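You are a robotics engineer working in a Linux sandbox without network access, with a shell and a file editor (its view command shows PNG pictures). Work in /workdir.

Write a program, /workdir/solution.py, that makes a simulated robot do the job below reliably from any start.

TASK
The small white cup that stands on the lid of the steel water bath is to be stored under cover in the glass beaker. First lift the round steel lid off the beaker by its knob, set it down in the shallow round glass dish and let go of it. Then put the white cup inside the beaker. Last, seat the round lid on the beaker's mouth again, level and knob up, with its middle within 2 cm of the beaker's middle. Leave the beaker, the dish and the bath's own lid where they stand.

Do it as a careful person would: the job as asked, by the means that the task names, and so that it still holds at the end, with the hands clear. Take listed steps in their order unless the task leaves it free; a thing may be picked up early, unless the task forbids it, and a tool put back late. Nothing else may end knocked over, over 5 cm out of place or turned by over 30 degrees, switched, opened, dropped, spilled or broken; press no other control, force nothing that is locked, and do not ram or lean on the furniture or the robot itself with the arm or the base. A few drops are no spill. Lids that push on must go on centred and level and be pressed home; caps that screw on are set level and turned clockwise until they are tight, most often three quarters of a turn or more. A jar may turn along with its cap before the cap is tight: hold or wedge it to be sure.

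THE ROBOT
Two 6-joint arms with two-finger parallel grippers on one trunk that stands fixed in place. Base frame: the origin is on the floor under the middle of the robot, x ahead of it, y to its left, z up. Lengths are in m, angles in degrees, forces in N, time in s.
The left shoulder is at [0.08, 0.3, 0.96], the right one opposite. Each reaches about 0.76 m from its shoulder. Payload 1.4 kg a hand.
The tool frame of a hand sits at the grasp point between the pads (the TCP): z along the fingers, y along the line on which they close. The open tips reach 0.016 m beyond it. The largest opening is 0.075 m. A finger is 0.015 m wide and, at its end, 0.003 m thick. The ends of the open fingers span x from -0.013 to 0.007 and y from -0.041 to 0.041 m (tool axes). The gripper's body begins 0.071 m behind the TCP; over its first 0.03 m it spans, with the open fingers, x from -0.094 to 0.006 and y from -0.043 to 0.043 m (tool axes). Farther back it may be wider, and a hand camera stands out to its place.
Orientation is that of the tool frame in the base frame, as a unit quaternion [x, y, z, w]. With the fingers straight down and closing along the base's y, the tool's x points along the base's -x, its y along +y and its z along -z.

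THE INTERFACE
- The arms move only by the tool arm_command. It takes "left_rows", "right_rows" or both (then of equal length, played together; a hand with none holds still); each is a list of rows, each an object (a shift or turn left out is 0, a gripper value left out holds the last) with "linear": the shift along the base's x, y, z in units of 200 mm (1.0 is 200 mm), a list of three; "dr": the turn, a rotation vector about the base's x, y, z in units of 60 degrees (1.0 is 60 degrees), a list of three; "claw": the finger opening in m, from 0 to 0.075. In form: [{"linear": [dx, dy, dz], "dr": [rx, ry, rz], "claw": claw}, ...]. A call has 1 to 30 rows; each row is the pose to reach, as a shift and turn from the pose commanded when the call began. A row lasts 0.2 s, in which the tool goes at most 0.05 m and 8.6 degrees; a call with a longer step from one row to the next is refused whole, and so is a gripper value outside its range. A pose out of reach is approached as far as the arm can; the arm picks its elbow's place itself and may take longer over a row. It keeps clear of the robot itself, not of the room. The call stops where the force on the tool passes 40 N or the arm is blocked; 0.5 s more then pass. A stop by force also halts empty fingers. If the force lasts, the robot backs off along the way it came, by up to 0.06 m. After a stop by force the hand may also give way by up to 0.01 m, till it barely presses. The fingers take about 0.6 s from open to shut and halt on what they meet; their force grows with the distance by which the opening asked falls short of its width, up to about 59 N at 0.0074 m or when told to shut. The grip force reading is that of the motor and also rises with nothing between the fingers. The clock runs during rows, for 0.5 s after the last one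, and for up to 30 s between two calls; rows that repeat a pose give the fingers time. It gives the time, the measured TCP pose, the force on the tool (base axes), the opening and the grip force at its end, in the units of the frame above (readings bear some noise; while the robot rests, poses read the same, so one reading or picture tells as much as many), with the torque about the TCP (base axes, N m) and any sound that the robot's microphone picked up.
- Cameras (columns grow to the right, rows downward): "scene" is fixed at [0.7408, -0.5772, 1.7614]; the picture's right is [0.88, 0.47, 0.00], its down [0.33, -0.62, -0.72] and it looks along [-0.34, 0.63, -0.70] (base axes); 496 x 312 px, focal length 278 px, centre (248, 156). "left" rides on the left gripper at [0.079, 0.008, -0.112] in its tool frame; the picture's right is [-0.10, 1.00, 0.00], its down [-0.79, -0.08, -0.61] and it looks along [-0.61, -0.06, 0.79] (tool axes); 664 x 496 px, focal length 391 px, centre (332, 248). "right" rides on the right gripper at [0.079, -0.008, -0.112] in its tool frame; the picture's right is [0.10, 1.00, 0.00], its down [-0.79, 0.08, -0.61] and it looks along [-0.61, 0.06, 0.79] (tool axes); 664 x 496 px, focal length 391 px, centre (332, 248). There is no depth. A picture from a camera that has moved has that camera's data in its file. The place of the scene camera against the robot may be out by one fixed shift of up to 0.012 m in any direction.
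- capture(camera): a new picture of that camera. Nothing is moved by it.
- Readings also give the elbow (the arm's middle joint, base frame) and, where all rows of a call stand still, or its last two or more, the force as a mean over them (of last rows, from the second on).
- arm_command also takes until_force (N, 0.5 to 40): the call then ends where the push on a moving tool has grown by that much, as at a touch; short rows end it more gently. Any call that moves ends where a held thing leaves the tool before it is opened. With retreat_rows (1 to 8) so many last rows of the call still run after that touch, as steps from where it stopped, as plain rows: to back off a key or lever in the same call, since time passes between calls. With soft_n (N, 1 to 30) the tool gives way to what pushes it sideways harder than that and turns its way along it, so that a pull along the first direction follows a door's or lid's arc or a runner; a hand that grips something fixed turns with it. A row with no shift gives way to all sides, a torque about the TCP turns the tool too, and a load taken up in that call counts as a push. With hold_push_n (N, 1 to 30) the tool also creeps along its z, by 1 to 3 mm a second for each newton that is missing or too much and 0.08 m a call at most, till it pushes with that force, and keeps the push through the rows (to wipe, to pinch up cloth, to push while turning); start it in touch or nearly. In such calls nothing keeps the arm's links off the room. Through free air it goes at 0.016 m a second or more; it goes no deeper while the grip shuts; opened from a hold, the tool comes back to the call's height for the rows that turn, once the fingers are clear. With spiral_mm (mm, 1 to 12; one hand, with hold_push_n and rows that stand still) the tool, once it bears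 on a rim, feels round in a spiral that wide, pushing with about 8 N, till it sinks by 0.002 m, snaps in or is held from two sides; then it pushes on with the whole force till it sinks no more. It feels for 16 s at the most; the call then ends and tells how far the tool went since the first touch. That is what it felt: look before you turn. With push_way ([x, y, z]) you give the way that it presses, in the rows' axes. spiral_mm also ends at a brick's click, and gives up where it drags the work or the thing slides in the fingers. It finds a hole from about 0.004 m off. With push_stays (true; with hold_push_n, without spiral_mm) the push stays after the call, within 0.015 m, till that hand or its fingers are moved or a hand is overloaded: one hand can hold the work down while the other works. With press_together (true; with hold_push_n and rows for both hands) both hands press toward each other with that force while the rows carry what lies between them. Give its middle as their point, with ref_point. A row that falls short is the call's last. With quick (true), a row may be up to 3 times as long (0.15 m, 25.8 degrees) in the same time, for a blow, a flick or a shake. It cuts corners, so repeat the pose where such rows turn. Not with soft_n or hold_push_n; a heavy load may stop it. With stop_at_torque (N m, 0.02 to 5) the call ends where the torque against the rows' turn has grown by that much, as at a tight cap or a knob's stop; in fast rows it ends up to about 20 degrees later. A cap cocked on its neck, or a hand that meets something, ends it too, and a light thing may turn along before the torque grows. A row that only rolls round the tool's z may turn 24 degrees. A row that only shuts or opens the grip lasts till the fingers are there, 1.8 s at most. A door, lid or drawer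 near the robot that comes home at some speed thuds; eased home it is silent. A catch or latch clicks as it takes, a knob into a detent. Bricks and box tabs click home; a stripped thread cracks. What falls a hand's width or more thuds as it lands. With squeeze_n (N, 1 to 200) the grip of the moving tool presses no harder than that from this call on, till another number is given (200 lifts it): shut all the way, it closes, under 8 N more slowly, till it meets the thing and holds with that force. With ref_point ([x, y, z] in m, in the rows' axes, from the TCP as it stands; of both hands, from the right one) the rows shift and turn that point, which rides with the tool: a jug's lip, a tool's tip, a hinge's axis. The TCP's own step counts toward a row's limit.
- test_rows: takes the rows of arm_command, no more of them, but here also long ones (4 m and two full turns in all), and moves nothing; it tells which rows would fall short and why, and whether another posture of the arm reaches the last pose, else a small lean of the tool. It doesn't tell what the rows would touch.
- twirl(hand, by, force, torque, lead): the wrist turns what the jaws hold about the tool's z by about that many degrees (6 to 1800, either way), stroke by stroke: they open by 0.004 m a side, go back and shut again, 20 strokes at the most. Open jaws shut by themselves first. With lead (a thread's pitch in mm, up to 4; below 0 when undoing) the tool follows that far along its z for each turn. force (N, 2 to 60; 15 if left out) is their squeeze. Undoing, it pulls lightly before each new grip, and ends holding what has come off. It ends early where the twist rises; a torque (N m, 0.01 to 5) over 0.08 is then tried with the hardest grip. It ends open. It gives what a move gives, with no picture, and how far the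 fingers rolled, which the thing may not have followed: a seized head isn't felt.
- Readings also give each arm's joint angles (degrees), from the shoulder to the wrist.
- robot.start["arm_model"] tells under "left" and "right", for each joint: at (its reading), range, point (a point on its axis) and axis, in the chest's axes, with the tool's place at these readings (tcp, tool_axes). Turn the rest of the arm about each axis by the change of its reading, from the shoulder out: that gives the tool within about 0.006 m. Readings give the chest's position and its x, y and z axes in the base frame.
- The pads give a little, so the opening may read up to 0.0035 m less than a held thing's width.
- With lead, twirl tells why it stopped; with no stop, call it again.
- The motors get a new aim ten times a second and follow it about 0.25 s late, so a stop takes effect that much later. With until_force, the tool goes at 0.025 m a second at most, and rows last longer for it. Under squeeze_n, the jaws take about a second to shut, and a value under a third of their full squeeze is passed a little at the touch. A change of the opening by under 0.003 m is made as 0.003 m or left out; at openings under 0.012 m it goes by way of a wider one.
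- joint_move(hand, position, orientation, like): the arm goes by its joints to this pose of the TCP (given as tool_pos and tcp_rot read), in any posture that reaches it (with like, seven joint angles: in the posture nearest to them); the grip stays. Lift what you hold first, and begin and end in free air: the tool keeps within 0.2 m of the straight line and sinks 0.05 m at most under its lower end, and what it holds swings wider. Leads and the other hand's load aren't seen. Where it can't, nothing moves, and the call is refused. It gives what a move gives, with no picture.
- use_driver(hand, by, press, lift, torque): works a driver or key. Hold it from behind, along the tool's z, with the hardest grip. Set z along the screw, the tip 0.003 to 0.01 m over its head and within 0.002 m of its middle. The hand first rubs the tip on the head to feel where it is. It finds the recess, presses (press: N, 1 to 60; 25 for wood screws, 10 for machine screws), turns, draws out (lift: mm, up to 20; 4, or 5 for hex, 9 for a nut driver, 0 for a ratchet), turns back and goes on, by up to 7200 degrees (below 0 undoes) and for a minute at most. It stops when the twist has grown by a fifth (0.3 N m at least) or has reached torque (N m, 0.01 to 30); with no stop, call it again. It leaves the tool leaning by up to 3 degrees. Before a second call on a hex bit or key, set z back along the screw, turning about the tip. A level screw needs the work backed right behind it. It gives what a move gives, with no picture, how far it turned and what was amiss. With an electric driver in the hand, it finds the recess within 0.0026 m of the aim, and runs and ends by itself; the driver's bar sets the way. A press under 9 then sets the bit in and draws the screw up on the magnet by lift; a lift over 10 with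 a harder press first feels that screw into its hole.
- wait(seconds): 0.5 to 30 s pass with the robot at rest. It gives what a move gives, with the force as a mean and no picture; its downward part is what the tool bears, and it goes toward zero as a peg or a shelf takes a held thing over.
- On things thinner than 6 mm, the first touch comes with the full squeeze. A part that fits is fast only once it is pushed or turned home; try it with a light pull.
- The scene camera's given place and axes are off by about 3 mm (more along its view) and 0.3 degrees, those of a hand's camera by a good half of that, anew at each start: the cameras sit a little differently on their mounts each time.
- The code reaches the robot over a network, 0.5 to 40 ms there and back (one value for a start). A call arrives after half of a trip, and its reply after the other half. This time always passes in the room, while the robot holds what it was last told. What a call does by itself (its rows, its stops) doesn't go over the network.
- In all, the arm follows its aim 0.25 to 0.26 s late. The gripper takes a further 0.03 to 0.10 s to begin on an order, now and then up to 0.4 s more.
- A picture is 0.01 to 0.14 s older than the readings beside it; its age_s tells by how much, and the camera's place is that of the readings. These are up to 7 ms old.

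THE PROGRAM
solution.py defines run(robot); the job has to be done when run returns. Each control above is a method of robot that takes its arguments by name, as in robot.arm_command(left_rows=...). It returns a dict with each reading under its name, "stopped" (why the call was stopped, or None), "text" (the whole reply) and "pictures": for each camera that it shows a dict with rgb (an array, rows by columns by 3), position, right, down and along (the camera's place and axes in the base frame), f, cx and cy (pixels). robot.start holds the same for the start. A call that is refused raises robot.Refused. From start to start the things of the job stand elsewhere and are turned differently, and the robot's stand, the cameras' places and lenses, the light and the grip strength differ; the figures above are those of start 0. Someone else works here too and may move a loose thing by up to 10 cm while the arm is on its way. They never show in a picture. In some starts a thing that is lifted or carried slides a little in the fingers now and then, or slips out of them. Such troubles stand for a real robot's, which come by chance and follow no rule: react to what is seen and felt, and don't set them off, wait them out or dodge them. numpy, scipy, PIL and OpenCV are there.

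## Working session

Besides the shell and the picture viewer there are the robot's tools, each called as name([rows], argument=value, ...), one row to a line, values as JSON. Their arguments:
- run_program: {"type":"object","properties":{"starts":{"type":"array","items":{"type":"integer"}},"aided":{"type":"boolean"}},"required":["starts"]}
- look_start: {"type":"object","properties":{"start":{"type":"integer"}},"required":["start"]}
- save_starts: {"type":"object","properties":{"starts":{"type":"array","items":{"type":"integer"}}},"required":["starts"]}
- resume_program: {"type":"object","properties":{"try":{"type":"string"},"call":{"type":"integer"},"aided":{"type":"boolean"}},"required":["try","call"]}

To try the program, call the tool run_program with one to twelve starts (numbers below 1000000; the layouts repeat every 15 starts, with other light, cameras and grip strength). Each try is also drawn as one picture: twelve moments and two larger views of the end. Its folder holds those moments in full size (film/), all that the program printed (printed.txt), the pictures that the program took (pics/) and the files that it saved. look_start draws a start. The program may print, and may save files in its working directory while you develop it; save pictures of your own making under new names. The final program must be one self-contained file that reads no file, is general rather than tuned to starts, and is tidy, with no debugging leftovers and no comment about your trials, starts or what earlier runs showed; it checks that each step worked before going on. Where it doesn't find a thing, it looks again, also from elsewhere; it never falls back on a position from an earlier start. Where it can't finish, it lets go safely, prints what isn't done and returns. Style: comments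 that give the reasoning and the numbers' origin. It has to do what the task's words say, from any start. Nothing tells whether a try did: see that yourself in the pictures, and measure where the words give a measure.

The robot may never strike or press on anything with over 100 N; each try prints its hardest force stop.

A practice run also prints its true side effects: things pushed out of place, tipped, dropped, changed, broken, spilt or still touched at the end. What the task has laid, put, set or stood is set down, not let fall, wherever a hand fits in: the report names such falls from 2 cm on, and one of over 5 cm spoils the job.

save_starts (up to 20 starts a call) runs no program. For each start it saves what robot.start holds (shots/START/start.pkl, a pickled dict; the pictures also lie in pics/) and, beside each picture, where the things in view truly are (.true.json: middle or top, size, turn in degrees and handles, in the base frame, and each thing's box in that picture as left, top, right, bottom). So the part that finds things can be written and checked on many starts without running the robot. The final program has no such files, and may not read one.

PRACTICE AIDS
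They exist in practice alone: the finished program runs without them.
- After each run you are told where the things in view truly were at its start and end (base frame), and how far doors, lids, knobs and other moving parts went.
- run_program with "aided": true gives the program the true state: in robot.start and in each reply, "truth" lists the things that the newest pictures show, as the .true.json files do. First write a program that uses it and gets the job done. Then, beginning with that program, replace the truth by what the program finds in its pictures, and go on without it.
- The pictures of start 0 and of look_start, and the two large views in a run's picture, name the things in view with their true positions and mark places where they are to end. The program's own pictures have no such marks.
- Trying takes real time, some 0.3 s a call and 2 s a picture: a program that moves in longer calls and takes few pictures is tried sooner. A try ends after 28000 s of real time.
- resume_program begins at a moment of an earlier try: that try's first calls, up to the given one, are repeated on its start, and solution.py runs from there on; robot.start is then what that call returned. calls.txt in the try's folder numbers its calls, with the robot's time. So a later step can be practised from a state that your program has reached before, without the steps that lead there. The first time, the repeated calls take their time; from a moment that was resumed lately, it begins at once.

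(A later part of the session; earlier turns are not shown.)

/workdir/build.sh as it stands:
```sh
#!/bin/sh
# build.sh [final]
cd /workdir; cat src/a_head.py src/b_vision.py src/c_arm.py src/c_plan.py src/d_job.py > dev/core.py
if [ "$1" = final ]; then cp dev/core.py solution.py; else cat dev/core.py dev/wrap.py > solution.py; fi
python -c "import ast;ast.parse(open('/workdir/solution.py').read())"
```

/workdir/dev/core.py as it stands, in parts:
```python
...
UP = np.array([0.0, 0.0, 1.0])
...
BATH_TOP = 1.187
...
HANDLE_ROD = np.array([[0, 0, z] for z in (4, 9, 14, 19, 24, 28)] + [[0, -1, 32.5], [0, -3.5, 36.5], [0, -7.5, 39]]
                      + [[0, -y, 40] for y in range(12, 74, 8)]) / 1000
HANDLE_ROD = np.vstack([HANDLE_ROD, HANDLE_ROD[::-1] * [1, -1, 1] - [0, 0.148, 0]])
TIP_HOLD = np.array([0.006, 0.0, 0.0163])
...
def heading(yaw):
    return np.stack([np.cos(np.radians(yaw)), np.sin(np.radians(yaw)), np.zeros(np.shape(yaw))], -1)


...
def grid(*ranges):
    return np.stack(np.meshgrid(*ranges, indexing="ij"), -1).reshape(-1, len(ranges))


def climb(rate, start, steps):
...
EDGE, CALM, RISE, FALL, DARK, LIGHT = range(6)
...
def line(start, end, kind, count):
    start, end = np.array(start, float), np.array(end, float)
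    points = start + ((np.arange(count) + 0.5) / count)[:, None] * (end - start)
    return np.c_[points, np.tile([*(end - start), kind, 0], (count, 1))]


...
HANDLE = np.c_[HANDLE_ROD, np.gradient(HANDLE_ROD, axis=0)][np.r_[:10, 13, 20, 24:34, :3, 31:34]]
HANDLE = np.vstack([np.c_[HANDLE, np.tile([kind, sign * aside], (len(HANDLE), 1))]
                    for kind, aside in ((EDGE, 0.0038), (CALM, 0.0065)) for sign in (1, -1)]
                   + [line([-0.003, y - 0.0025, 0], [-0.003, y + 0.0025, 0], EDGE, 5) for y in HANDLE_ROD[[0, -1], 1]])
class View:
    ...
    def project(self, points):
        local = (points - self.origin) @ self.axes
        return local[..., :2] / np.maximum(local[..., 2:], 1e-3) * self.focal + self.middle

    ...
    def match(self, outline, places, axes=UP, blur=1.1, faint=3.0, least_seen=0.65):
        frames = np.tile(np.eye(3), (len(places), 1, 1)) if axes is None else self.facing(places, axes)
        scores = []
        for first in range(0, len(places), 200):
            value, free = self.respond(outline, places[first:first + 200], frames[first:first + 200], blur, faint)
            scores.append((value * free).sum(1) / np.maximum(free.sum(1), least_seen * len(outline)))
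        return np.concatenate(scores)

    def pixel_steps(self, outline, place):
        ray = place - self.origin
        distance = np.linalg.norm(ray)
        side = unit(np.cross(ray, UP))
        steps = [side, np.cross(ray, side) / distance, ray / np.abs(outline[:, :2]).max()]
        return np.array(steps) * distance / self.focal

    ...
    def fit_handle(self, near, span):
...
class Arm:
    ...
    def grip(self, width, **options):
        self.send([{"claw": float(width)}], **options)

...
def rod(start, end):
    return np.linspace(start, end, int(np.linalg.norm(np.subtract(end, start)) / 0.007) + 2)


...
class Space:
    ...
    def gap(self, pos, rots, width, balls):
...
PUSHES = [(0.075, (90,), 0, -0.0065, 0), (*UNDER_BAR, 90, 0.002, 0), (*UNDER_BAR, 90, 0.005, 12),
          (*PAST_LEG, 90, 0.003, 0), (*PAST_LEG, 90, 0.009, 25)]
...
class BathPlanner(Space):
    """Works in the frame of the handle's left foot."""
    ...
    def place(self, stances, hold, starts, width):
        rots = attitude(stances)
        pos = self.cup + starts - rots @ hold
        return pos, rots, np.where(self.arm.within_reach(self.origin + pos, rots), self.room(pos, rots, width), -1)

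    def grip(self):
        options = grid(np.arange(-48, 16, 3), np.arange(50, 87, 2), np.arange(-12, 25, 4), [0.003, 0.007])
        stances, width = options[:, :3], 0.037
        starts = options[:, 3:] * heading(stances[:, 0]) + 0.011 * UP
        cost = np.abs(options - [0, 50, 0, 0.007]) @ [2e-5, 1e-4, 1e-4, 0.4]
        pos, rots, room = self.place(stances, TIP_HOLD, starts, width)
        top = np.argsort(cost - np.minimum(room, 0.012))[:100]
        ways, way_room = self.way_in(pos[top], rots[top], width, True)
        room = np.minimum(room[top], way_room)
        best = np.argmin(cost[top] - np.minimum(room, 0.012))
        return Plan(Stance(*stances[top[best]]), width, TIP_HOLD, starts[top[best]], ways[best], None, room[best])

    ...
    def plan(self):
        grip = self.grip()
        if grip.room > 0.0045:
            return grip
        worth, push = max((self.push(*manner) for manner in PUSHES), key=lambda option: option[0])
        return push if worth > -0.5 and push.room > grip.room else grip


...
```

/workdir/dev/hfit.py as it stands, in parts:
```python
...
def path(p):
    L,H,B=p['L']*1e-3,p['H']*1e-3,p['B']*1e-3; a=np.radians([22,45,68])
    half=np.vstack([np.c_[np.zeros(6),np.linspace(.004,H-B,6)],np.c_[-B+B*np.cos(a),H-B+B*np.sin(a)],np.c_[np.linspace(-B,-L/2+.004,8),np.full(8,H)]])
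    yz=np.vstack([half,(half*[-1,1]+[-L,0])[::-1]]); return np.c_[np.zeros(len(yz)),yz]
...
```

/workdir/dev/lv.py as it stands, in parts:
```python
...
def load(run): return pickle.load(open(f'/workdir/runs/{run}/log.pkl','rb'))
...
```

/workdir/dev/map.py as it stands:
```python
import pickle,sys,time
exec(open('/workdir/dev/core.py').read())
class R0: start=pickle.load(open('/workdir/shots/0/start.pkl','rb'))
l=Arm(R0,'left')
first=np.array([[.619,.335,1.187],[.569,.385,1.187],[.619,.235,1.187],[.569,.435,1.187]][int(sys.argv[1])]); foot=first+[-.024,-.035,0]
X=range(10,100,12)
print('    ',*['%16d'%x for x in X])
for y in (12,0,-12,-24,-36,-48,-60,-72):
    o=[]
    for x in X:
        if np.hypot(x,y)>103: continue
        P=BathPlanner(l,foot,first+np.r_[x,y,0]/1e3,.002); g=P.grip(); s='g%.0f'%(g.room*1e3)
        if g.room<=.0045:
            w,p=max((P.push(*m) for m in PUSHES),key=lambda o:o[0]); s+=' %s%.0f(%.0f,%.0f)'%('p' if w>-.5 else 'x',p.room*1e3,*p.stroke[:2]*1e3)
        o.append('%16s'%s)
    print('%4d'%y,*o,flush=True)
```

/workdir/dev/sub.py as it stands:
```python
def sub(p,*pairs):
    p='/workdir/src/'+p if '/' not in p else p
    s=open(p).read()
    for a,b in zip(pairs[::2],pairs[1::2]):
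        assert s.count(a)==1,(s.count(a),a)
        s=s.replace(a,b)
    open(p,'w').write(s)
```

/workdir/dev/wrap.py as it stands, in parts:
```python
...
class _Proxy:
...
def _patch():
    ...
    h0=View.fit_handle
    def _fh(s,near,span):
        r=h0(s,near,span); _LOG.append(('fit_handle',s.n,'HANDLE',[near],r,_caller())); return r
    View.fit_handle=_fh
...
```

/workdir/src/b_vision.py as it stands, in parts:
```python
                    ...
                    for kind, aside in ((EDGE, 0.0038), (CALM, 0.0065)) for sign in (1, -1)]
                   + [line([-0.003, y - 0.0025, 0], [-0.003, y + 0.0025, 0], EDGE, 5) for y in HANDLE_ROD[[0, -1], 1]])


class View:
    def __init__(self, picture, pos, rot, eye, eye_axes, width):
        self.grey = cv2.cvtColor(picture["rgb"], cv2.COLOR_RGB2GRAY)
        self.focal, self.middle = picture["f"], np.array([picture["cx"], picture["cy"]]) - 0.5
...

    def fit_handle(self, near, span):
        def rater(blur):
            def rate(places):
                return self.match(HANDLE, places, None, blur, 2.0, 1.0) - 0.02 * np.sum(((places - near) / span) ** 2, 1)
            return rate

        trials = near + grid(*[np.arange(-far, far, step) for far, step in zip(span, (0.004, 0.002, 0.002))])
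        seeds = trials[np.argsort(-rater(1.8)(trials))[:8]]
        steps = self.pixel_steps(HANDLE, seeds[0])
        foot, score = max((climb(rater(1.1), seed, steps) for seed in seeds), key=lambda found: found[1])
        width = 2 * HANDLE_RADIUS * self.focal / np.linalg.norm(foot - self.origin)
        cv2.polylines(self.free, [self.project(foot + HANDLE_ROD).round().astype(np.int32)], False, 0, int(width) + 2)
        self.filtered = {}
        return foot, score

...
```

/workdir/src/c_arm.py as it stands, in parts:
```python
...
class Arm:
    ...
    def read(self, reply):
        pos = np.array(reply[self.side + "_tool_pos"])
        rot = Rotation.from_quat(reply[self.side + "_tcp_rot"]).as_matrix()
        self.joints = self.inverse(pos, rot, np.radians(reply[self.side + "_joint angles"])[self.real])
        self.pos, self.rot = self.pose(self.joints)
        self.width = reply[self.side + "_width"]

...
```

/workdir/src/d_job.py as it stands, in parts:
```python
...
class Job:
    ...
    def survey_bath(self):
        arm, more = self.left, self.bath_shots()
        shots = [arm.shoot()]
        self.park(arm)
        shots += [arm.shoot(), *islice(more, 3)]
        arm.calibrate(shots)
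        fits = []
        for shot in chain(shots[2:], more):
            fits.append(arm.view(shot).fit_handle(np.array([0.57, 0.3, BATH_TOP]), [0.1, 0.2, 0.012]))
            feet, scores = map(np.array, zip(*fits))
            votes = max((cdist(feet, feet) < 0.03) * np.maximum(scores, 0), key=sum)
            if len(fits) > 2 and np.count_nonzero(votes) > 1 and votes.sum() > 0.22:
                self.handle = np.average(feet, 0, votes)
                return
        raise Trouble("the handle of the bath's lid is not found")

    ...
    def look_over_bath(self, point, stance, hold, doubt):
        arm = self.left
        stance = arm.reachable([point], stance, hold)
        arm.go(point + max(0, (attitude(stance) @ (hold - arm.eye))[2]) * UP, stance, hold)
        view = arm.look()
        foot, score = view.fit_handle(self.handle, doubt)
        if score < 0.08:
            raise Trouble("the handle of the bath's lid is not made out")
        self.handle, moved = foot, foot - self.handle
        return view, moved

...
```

View /workdir/dev/b.png

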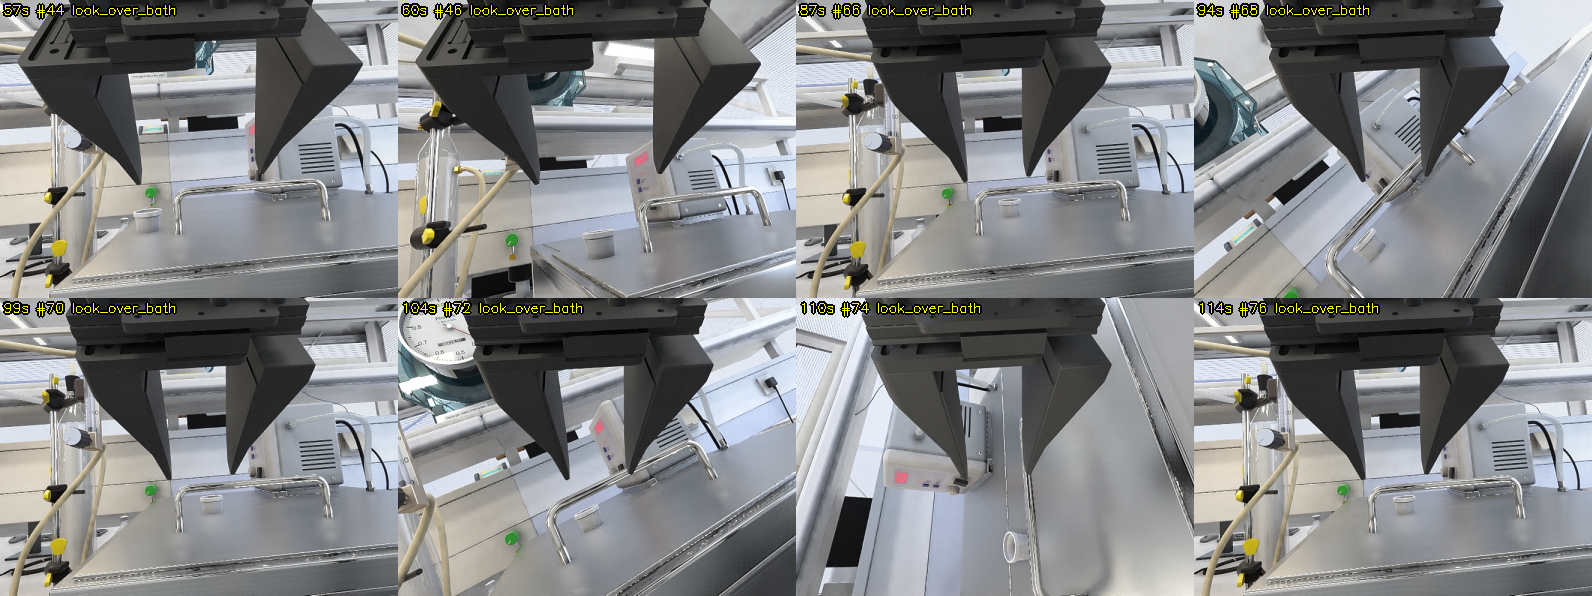

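```bash
cd /workdir && cat > dev/be.py <<'EOF'
import sys; sys.path.insert(0,'/workdir/dev')
from lv import *
import glob
CY={**{k:(.619,.335) for k in (0,1,2,3,6,8,10)},7:(.619,.235),**{k:(.569,.385) for k in (4,9,14)},5:(.569,.435),13:(.569,.435),11:(.569,.285),12:(.569,.285)}
out=[]
for f in sorted(glob.glob('/workdir/runs/03[4589]*/log.pkl')):
    run=f.split('/')[-2]; k=int(run.split('start')[1])%15; L=pickle.load(open(f,'rb')); foot=np.r_[CY[k],1.187]+[-.024,-.035,0]
    V=[(L[e[1]][2],e[4]) for e in L if e[0]=='fit_handle' and 'survey' in e[5]]
    out.append((run,k,foot,V))
pickle.dump(out,open('/workdir/dev/survey.pkl','wb')); print(len(out))
ims=[]
for run,k,foot,V in out:
    if run in('039_start97','039_start95'):
        a,r=V[2] if run.endswith('97') else V[1]
        v=View(*a); im=np.ascontiguousarray(a[0]['rgb'][...,::-1]); S=2
        im=cv2.resize(im,None,fx=S,fy=S,interpolation=cv2.INTER_CUBIC)
        f=r[0]
        pts=np.vstack([rod([-.098,.071,0],[.25,.071,0]),rod([-.098,.071,0],[-.098,-.36,0]),rod([-.098,.071,0],[-.098,.071,-.2]),HANDLE_ROD])+f
        for p in (v.project(pts)+.5)*S-.5: cv2.circle(im,(int(p[0]*16),int(p[1]*16)),20,(0,0,255),-1,cv2.LINE_AA,4)
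        ims.append(im[::-1,::-1][450:,200:])
cv2.imwrite('/workdir/dev/a.png',np.vstack(ims))
EOF
python dev/be.py
```

```text
36
```

View /workdir/dev/a.png

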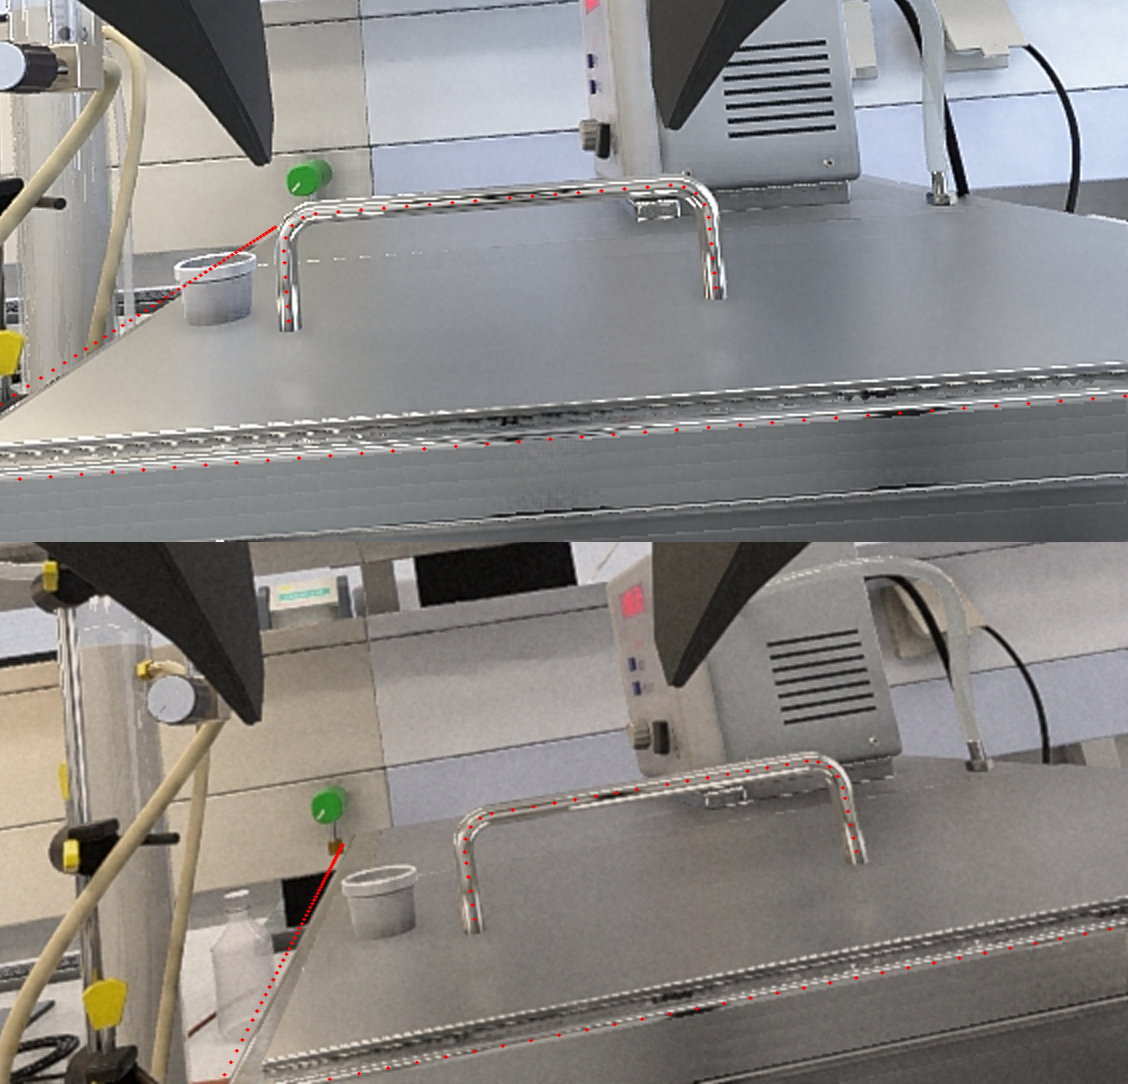

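```bash
cd /workdir && cat > dev/be2.py <<'EOF'
import sys,time; sys.path.insert(0,'/workdir/dev')
from lv import *
out=pickle.load(open('/workdir/dev/survey.pkl','rb'))
BARE=np.vstack([line([x,0.04,0],[x,-0.19,0],CALM,24) for x in (-0.05,-0.025)]+[line([-0.065,y,0],[-0.012,y,0],CALM,3) for y in np.arange(0.04,-0.19,-0.01)])
res=[]
for run,k,foot,V in out:
    s=''
    for a,r in V:
        v=View(*a)
        f,sc=v.fit_handle(foot,[.012,.012,.012]); v=View(*a)
        b=v.match(BARE,np.array([f,r[0]]),None,1.1,4.0,0.3)
        ok=np.linalg.norm(r[0]-foot)<.025
        s+=' | T%.2f %.2f'%(sc,b[0])+('' if ok else ' F%.2f %.2f'%(r[1],b[1]))
    print(k,run,s)
EOF
python dev/be2.py
```

```text
3 034_start63  | T0.18 -0.02 | T0.19 -0.04
8 034_start68  | T0.16 -0.03 | T0.21 -0.03 F0.11 -0.08
9 034_start69  | T0.21 -0.02 | T0.22 -0.04
10 034_start70  | T0.22 -0.02 | T0.22 -0.02
13 034_start73  | T0.20 -0.03 | T0.26 -0.03
0 034_start75  | T0.15 -0.04 | T0.15 -0.04
3 034_start78  | T0.17 -0.02 | T0.16 -0.04
5 034_start80  | T0.22 -0.03 | T0.23 -0.02
3 035_start108  | T0.18 -0.03 F0.10 -0.14 | T0.17 -0.03
11 035_start71  | T0.15 -0.04 | T0.08 -0.07 F0.12 -0.11
12 035_start72  | T0.18 -0.03 | T0.10 -0.04 F0.12 -0.10
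14 035_start74  | T0.16 -0.03 | T0.17 -0.02
1 035_start76  | T0.17 -0.03 | T0.20 -0.03
2 035_start77  | T0.18 -0.03 | T0.19 -0.03
3 035_start78  | T0.14 -0.03 | T0.15 -0.05
3 035_start93  | T0.14 -0.02 | T0.14 -0.03
4 038_start79  | T0.21 -0.03 | T0.22 -0.03 | T0.21 -0.02
6 038_start81  | T0.17 -0.02 F0.11 -0.17 | T0.20 -0.03 | T0.23 -0.03
7 038_start82  | T0.12 -0.03 | T0.07 -0.03 F0.10 -0.14 | T0.18 -0.03
8 038_start83  | T0.19 -0.03 | T0.19 -0.04 | T0.23 -0.04
9 038_start84  | T0.24 -0.02 | T0.23 -0.02 | T0.15 0.00
10 038_start85  | T0.21 -0.03 | T0.22 -0.03 | T0.18 0.00
11 038_start86  | T0.14 -0.03 F0.13 -0.08 | T0.10 -0.06 F0.11 -0.11 | T0.25 -0.03 | T0.12 -0.03
12 038_start87  | T0.18 -0.04 | T0.11 -0.03 | T0.22 -0.01
10 039_start100  | T0.21 -0.03 | T0.22 -0.04 | T0.19 -0.00
13 039_start88  | T0.17 -0.02 | T0.21 -0.03 | T0.14 0.00
14 039_start89  | T0.16 -0.02 | T0.20 -0.02 | T0.21 -0.05
0 039_start90  | T0.15 -0.03 | T0.18 -0.03 | T0.19 -0.03
1 039_start91  | T0.19 -0.03 | T0.20 -0.03 | T0.22 -0.04
2 039_start92  | T0.17 -0.03 | T0.18 -0.04 | T0.16 0.00
4 039_start94  | T0.21 -0.02 | T0.28 -0.02 | T0.19 -0.02
5 039_start95  | T0.22 -0.03 | T0.23 -0.03 | T0.21 -0.03
6 039_start96  | T0.21 -0.02 | T0.20 -0.04 | T0.23 -0.02
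7 039_start97  | T0.12 -0.04 F0.10 -0.12 | T0.08 -0.06 F0.12 -0.15 | T0.20 -0.04 | T0.11 -0.05 F0.13 -0.10
8 039_start98  | T0.21 -0.04 | T0.19 -0.03 | T0.22 -0.04
9 039_start99  | T0.21 -0.02 | T0.21 -0.02 | T0.23 -0.00
```

```bash
cd /workdir && cat > dev/be3.py <<'EOF'
import sys,time; sys.path.insert(0,'/workdir/dev')
import lv
from lv import *
out=pickle.load(open('/workdir/dev/survey.pkl','rb'))
H0=HANDLE
BARE=np.vstack([line([x,0.045,0],[x,-0.19,0],CALM,16) for x in (-0.055,-0.025)]+[line([-0.065,y,0],[-0.012,y,0],CALM,2) for y in np.arange(0.045,-0.19,-0.012)])
EDG=np.vstack([line([-.098,.06,0],[-.098,-.2,0],EDGE,12),line([-.09,.066,0],[0.0,.066,0],EDGE,8)])
variants={'bare':np.vstack([H0,BARE]),'both':np.vstack([H0,BARE,EDG])}
print(len(H0),len(BARE))
for run,k,foot,V in out:
    if k not in (7,11,12,8,6,3) or len(V)<2: continue
    if int(sys.argv[1])!=sum(map(ord,run))%2: continue
    for name,T in variants.items():
        lv.HANDLE=T; s=''
        for a,r in V:
            v=View(*a); v.free[:]=v.free
            f,sc=View(*a).fit_handle(foot,[.016,.012,.012])
            # best false
            near=np.array([0.57,0.3,BATH_TOP]); span=[.1,.2,.012]
            trials=near+grid(*[np.arange(-far,far,step) for far,step in zip(span,(0.008,0.002,0.004))])
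            trials=trials[np.abs(trials-foot)[:,1]>.03]
            rate=lambda b:(lambda P:v.match(T,P,None,b,2.0,1.0)-0.02*np.sum(((P-near)/span)**2,1))
            seeds=trials[np.argsort(-rate(1.8)(trials))[:8]]; st=v.pixel_steps(T,seeds[0])
            ff,fs=max((climb(rate(1.1),x,st) for x in seeds),key=lambda z:z[1])
            s+=' | T%.3f F%.3f'%(rate(1.1)(f[None])[0],fs)
        print(k,run[4:],name,s,flush=True)
EOF
(python dev/be3.py 0 > dev/g0.txt & python dev/be3.py 1 > dev/g1.txt; wait); cat dev/g0.txt dev/g1.txt
```

```text
122 72
8 start68 bare  | T0.093 F0.033 | T0.122 F0.047
8 start68 both  | T0.091 F0.035 | T0.146 F0.050
3 start108 bare  | T0.096 F0.031 | T0.097 F0.040
3 start108 both  | T0.143 F0.049 | T0.129 F0.045
12 start72 bare  | T0.095 F0.044 | T0.057 F0.033
12 start72 both  | T0.106 F0.045 | T0.079 F0.030
3 start78 bare  | T0.071 F0.053 | T0.073 F0.017
3 start78 both  | T0.109 F0.057 | T0.110 F0.054
7 start82 bare  | T0.046 F0.018 | T0.029 F0.011 | T0.086 F0.055
7 start82 both  | T0.089 F0.034 | T0.059 F0.057 | T0.112 F0.048
11 start86 bare  | T0.055 F0.035 | T0.043 F0.005 | T0.144 F0.056 | T0.062 F0.046
11 start86 both  | T0.079 F0.054 | T0.071 F0.035 | T0.129 F0.051 | T0.055 F0.041
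6 start96 bare  | T0.121 F0.052 | T0.107 F0.033 | T0.134 F0.044
6 start96 both  | T0.133 F0.057 | T0.132 F0.041 | T0.122 F0.034
8 start98 bare  | T0.115 F0.057 | T0.099 F0.036 | T0.128 F0.042
8 start98 both  | T0.138 F0.068 | T0.129 F0.044 | T0.115 F0.037
122 72
3 start63 bare  | T0.096 F0.036 | T0.092 F0.033
3 start63 both  | T0.128 F0.053 | T0.119 F0.035
3 start78 bare  | T0.096 F0.040 | T0.075 F0.024
3 start78 both  | T0.136 F0.056 | T0.097 F0.047
11 start71 bare  | T0.075 F0.043 | T0.047 F0.023
11 start71 both  | T0.116 F0.046 | T0.065 F0.033
3 start93 bare  | T0.071 F0.026 | T0.079 F0.041
3 start93 both  | T0.114 F0.034 | T0.098 F0.060
6 start81 bare  | T0.094 F0.045 | T0.110 F0.040 | T0.134 F0.038
6 start81 both  | T0.114 F0.045 | T0.125 F0.047 | T0.121 F0.034
8 start83 bare  | T0.102 F0.044 | T0.092 F0.041 | T0.137 F0.042
8 start83 both  | T0.132 F0.059 | T0.123 F0.048 | T0.123 F0.038
12 start87 bare  | T0.087 F0.031 | T0.058 F0.026 | T0.134 F0.047
12 start87 both  | T0.108 F0.048 | T0.063 F0.033 | T0.121 F0.042
7 start97 bare  | T0.021 F0.020 | T0.021 F0.016 | T0.089 F0.056 | T0.052 F0.043
7 start97 both  | T0.073 F0.036 | T0.043 F0.026 | T0.117 F0.049 | T0.054 F0.040
```

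```bash
cd /workdir && python - <<'EOF'
exec(open('dev/sub.py').read())
sub('b_vision.py','''                   + [line([-0.003, y - 0.0025, 0], [-0.003, y + 0.0025, 0], EDGE, 5) for y in HANDLE_ROD[[0, -1], 1]])
''','''                   + [line([-0.003, y - 0.0025, 0], [-0.003, y + 0.0025, 0], EDGE, 5) for y in HANDLE_ROD[[0, -1], 1]])
BATH_LID = np.vstack([HANDLE, line([-0.098, 0.06, 0], [-0.098, -0.2, 0], EDGE, 12),
                      line([-0.09, 0.066, 0], [0, 0.066, 0], EDGE, 8)]
                     + [line([x, 0.045, 0], [x, -0.19, 0], CALM, 16) for x in (-0.055, -0.025)]
                     + [line([-0.065, y, 0], [-0.012, y, 0], CALM, 2) for y in np.arange(0.045, -0.19, -0.012)])
''','def fit_handle(self, near, span):','def fit_handle(self, outline, near, span):',
'return self.match(HANDLE, places, None, blur, 2.0, 1.0)','return self.match(outline, places, None, blur, 2.0, 1.0)',
'steps = self.pixel_steps(HANDLE, seeds[0])','steps = self.pixel_steps(outline, seeds[0])')
sub('d_job.py','fit_handle(np.array([0.57, 0.3, BATH_TOP])','fit_handle(BATH_LID, np.array([0.57, 0.3, BATH_TOP])','votes.sum() > 0.22','votes.sum() > 0.15',
'view.fit_handle(self.handle, doubt)','view.fit_handle(HANDLE, self.handle, doubt)')
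s=open('dev/wrap.py').read()
s=s.replace('def _fh(s,near,span):\n        r=h0(s,near,span)','def _fh(s,o,near,span):\n        r=h0(s,o,near,span)')
open('dev/wrap.py','w').write(s)
EOF
./build.sh; (python dev/map.py 0 > dev/g0.txt & python dev/map.py 1 > dev/g1.txt; wait); cat dev/g0.txt dev/g1.txt
```

```text
                   10               22               34               46               58               70               82               94
  12              g11               g8               g6               g5       g4 x9(2,4)               g5      g3 x7(-1,8)       g4 x8(3,8)
   0              g10               g7               g6     g3 x10(4,-2)      g3 x8(4,-2)       g3 x8(4,7)       g4 x6(4,7)      g3 x5(-0,8)
 -12     g4 p6(11,17)               g5               g5      g2 p7(2,16)     g-0 x9(3,-2)       g1 x6(3,3)      g2 x4(7,10)      g3 x4(8,14)
 -24    g-2 p1(14,14)    g-0 p5(12,11)     g0 p4(13,15)      g0 p6(5,15)    g-2 p7(13,15)      g0 p2(9,26)     g0 p-4(5,19)     g1 p-0(3,24)
 -36   g-3 p-6(18,40)    g-5 p5(-1,12)    g-4 p4(13,10)    g-3 p5(16,12)    g-4 p4(14,14)   g-3 p-1(15,13)   g-0 p-4(17,17)    g0 p-4(-7,31)
 -48     g-3 p8(20,4)     g-10 p8(8,1)     g-8 p4(0,20)    g-6 p3(17,11)    g-6 p3(16,12)   g-4 p-3(19,15)   g-4 p-7(-7,31)
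 -60     g-3 p8(24,3)     g-5 p7(3,24)     g-9 p4(0,32)    g-13 p4(0,16)  g-10 p-2(20,13)   g-8 p-7(15,29)    g-6 p-9(0,68)
 -72     g-3 p8(24,3)     g-4 p6(5,36)    g-10 p4(0,44)    g-12 p4(0,28) g-14 p-11(16,74) g-12 p-15(-16,74)
                   10               22               34               46               58               70               82               94
  12               g8               g7               g5     g4 x10(8,-3)       g4 x9(2,4)       g4 x9(2,4)      g4 x7(-0,4)       g4 x8(3,8)
   0              g10               g7               g6      g4 x9(4,-2)      g4 x8(4,-2)       g4 x8(2,3)       g4 x6(2,4)       g4 x7(2,4)
 -12     g4 p6(11,17)      g4 p8(4,20)               g5      g1 p7(2,16)    g1 p-9(-8,18)    g1 p-7(-8,18)       g3 x4(3,3)       g2 x5(2,3)
 -24    g-2 p1(14,14)     g0 p5(12,11)    g-0 p4(13,15)    g-0 p6(13,15)    g-1 p7(13,15)      g0 p3(8,23)     g1 p-1(4,20)    g1 p2(-13,29)
 -36   g-4 p-6(18,40)    g-4 p5(-1,12)    g-3 p3(12,11)    g-5 p6(12,11)    g-6 p4(14,14)    g-2 p2(15,13)   g-1 p-2(-7,15)    g0 p3(-13,29)
 -48     g-4 p8(20,4)      g-3 p8(8,1)    g-11 p4(0,20)     g-7 p3(2,12)    g-6 p3(16,12)    g-4 p-6(0,44)    g-2 p-4(0,52)
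 -60     g-7 p8(24,3)     g-5 p7(3,24)    g-11 p4(0,32)    g-12 p4(0,16) g-10 p-12(-13,63)    g-6 p-6(0,64)    g-4 p-5(0,64)
 -72     g-7 p8(24,3)     g-6 p6(5,36)    g-11 p4(0,44)    g-10 p4(0,28)  g-12 p-10(5,76)    g-8 p-8(0,76)
```

```bash
cd /workdir && cat > dev/hook.py <<'EOF'
import pickle,sys,time
exec(open('/workdir/dev/core.py').read())
class R0: start=pickle.load(open('/workdir/shots/0/start.pkl','rb'))
l=Arm(R0,'left')
first=np.array([[.619,.335,1.187],[.569,.385,1.187],[.619,.235,1.187],[.569,.435,1.187]][int(sys.argv[1])]); foot=first+[-.024,-.035,0]
for x,y in ((58,-76),(70,-66),(82,-50),(90,-36),(70,-48)):
    P=BathPlanner(l,foot,first+np.r_[x,y,0]/1e3,.002); o=[]
    for width,fing in ((0,0),(.075,1),(.075,-1),(.04,1),(.04,-1)):
        opt=grid(np.arange(-84,1,4),np.arange(60,97,3),np.arange(-105,106,15),[.009,.014])
        st,h=opt[:,:3],opt[:,3:]
        ahead,aside=heading(st[:,0]),heading(st[:,0]-90)
        hold=TIP_HOLD+[0,fing*width/2,0]
        pos,rots,room=P.place(st,hold,.003*ahead-.02*aside+h*UP,width)
        room=np.minimum(room,P.gap(pos,rots,width,P.cup_wall)+.006)
        room=np.minimum(room,P.room(pos+.02*aside,rots,width))
        i=np.argmax(np.where(st[:,0]<-25,room,-1)); o.append('%s %.0f'%(st[i].astype(int).tolist(),room[i]*1e3))
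    print(x,y,*o,sep=' | ',flush=True)
EOF
(python dev/hook.py 0 > dev/g0.txt; python dev/hook.py 2 >> dev/g0.txt) & (python dev/hook.py 1 > dev/g1.txt;  python dev/hook.py 3 >> dev/g1.txt); wait; cat dev/g0.txt dev/g1.txt
```

```text
58 | -76 | [-52, 93, 15] -6 | [-28, 87, -75] -8 | [-52, 87, 75] -6 | [-28, 81, -90] -5 | [-48, 96, 15] -5
70 | -66 | [-48, 93, 15] -5 | [-28, 90, -90] -11 | [-28, 87, 30] -3 | [-28, 87, -90] -8 | [-40, 93, 15] 0
82 | -50 | [-40, 93, 15] -3 | [-28, 93, -105] -13 | [-32, 90, 45] -3 | [-48, 93, 15] -9 | [-32, 90, 30] 2
90 | -36 | [-28, 87, 15] -1 | [-40, 87, 15] -14 | [-28, 87, 60] -4 | [-40, 90, 15] -3 | [-28, 90, 30] 1
70 | -48 | [-44, 90, 15] -2 | [-60, 96, 0] -10 | [-36, 87, 75] -7 | [-28, 87, -90] -6 | [-36, 90, 30] -1
58 | -76 | [-52, 90, 15] -6 | [-28, 84, -60] -6 | [-52, 87, 75] -6 | [-28, 81, -90] -4 | [-48, 93, 15] -4
70 | -66 | [-48, 93, 15] -5 | [-32, 90, -90] -10 | [-32, 87, 30] -2 | [-28, 87, -90] -7 | [-40, 93, 15] 0
82 | -50 | [-36, 87, 15] -1 | [-28, 90, -90] -10 | [-32, 90, 45] -3 | [-48, 90, 15] -8 | [-32, 90, 30] 2
90 | -36 | [-32, 84, 30] 1 | [-28, 90, -105] -9 | [-28, 87, 60] -4 | [-40, 87, 15] -2 | [-32, 87, 45] 1
70 | -48 | [-44, 84, 30] -1 | [-32, 87, -105] -9 | [-36, 87, 75] -7 | [-56, 90, 15] -5 | [-28, 84, 15] -1
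58 | -76 | [-52, 90, 15] -6 | [-32, 81, -60] -2 | [-32, 81, 15] -4 | [-28, 78, -60] -4 | [-48, 93, 15] -4
70 | -66 | [-48, 93, 15] -5 | [-28, 81, -60] -7 | [-28, 81, 30] -0 | [-28, 87, -90] -8 | [-40, 93, 15] 0
82 | -50 | [-36, 84, 15] -1 | [-32, 90, -90] -10 | [-28, 81, 45] 3 | [-60, 96, 0] -5 | [-28, 81, 30] 4
90 | -36 | [-32, 81, 30] 1 | [-28, 87, -105] -8 | [-28, 78, 75] -3 | [-40, 87, 15] -2 | [-28, 81, 45] 3
70 | -48 | [-44, 81, 45] -1 | [-28, 81, -105] -8 | [-28, 78, 45] -4 | [-56, 90, 15] -5 | [-28, 78, 30] 1
58 | -76 | [-60, 93, 15] -4 | [-32, 84, -60] -3 | [-32, 84, 15] -5 | [-28, 81, -75] -6 | [-52, 96, 15] -3
70 | -66 | [-48, 93, 15] -5 | [-28, 84, -60] -8 | [-32, 84, 30] -1 | [-28, 87, -90] -8 | [-40, 93, 15] 0
82 | -50 | [-36, 87, 15] -1 | [-28, 90, -90] -10 | [-28, 84, 45] 1 | [-56, 93, 15] -8 | [-32, 90, 30] 2
90 | -36 | [-32, 84, 30] 1 | [-56, 96, 0] -12 | [-28, 87, 60] -4 | [-40, 90, 15] -3 | [-28, 84, 45] 2
70 | -48 | [-44, 90, 15] -1 | [-60, 93, 0] -10 | [-32, 84, 45] -6 | [-28, 84, -105] -6 | [-28, 81, 30] -0
```

```bash
cd /workdir && python - <<'EOF'
exec(open('dev/sub.py').read())
sub('c_plan.py','''    def grip(self):
        options = grid(np.arange(-48, 16, 3), np.arange(50, 87, 2), np.arange(-12, 25, 4), [0.003, 0.007])
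        stances, width = options[:, :3], 0.037
        starts = options[:, 3:] * heading(stances[:, 0]) + 0.011 * UP
''','''    def grip(self, height, depths):
        options = grid(np.arange(-48, 16, 3), np.arange(50, 87, 2), np.arange(-12, 25, 4), depths)
        stances, width = options[:, :3], 0.037
        starts = options[:, 3:] * heading(stances[:, 0]) + height * UP
''','''        grip = self.grip()
        if grip.room > 0.0045:
            return grip
        worth, push = max((self.push(*manner) for manner in PUSHES), key=lambda option: option[0])
        return push if worth > -0.5 and push.room > grip.room else grip''','''        plan = self.grip(0.011, [0.003, 0.007])
        if plan.room < 0.0045:
            worth, push = max((self.push(*manner) for manner in PUSHES), key=lambda option: option[0])
            if worth > -0.5 and push.room > plan.room:
                plan = push
        if plan.room < 0:
            plan = max(plan, self.grip(0.015, [-0.002, 0.002]), key=lambda option: option.room)
        return plan''')
EOF
./build.sh; cat > dev/map2.py <<'EOF'
import pickle,sys,time
exec(open('/workdir/dev/core.py').read())
class R0: start=pickle.load(open('/workdir/shots/0/start.pkl','rb'))
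l=Arm(R0,'left')
first=np.array([[.619,.335,1.187],[.569,.385,1.187],[.619,.235,1.187],[.569,.435,1.187]][int(sys.argv[1])]); foot=first+[-.024,-.035,0]
X=range(46,100,12)
print('    ',*['%22d'%x for x in X])
for y in (-24,-36,-48,-60,-72,-84):
    o=[]
    for x in X:
        if np.hypot(x,y)>103: continue
        p=BathPlanner(l,foot,first+np.r_[x,y,0]/1e3,.002).plan()
        o.append('%22s'%('%s%.0f %s'%('p' if p.stroke is not None else 'H' if p.start[2]>.014 else 'g',p.room*1e3,str([int(a) for a in p.stance]).replace(' ',''))))
    print('%4d'%y,*o,flush=True)
EOF
(python dev/map2.py 0 > dev/g0.txt & python dev/map2.py 1 > dev/g1.txt; wait); cat dev/g0.txt dev/g1.txt
```

```text
                         46                     58                     70                     82                     94
 -24         p6 [-44,80,30]         p7 [-40,80,30]         p2 [-44,80,45]         g0 [-24,82,16]         g1 [-24,84,24]
 -36         p5 [-52,82,30]         p4 [-44,84,20]        p-1 [-48,84,30]        g-0 [-33,84,20]         g0 [-30,86,20]
 -48         p3 [-56,88,20]         p3 [-52,88,20]        p-3 [-52,86,30]        H-2 [-36,86,16]
 -60         p4 [-12,78,90]        p-2 [-56,88,20]        p-7 [-52,88,30]        g-6 [-39,86,16]
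 -72         p4 [-12,78,90]       p-11 [-12,84,90]       H-11 [-45,86,16]
 -84         p4 [-12,78,90]        p-13 [-8,72,45]
                         46                     58                     70                     82                     94
 -24         p6 [-40,74,30]         p7 [-40,80,30]         p3 [-44,78,45]         g1 [-24,74,24]          p2 [12,76,90]
 -36         p6 [-48,82,20]         p4 [-44,84,20]         p2 [-48,78,45]         H0 [-30,76,20]          p3 [12,78,75]
 -48          p3 [-8,78,90]         p3 [-52,88,20]        H-3 [-39,78,20]        H-1 [-36,80,20]
 -60         p4 [-12,78,90]          H-8 [0,66,24]        H-5 [-45,82,20]        H-3 [-42,80,24]
 -72         p4 [-12,78,90]          H-8 [0,66,24]          p-8 [0,68,90]
 -84         p4 [-12,78,90]         H-8 [-6,66,24]
```

```bash
cd /workdir && python - <<'EOF'
exec(open('dev/sub.py').read())
sub('c_plan.py','''    def grip(self, height, depths):
        options = grid(np.arange(-48, 16, 3), np.arange(50, 87, 2), np.arange(-12, 25, 4), depths)
        stances, width = options[:, :3], 0.037
        starts = options[:, 3:] * heading(stances[:, 0]) + height * UP
''','''    def grip(self):
        options = grid(np.arange(-48, 16, 3), np.arange(50, 87, 2), np.arange(-12, 25, 4), [0.003, 0.007])
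        stances, width = options[:, :3], 0.037
        starts = options[:, 3:] * heading(stances[:, 0]) + 0.011 * UP
''','''        plan = self.grip(0.011, [0.003, 0.007])
        if plan.room < 0.0045:
            worth, push = max((self.push(*manner) for manner in PUSHES), key=lambda option: option[0])
            if worth > -0.5 and push.room > plan.room:
                plan = push
        if plan.room < 0:
            plan = max(plan, self.grip(0.015, [-0.002, 0.002]), key=lambda option: option.room)
        return plan''','''        grip = self.grip()
        if grip.room > 0.0045:
            return grip
        worth, push = max((self.push(*manner) for manner in PUSHES), key=lambda option: option[0])
        return push if worth > -0.5 and push.room > grip.room else grip''')
EOF
./build.sh; python dev/lv.py 039_start99 150 260 -q | cut -c1-160
```

```text
167s #118 choose right [7, 32, 0] take_lid
180s #128 STOP stopped in row 4 (right hand): the held thing left the tool; the commanded pose is now the measured one
180s #128 TROUBLE the lid has slipped out of the fingers report_loss<send<move
204s #146 choose right [7, 32, 0] take_lid
```

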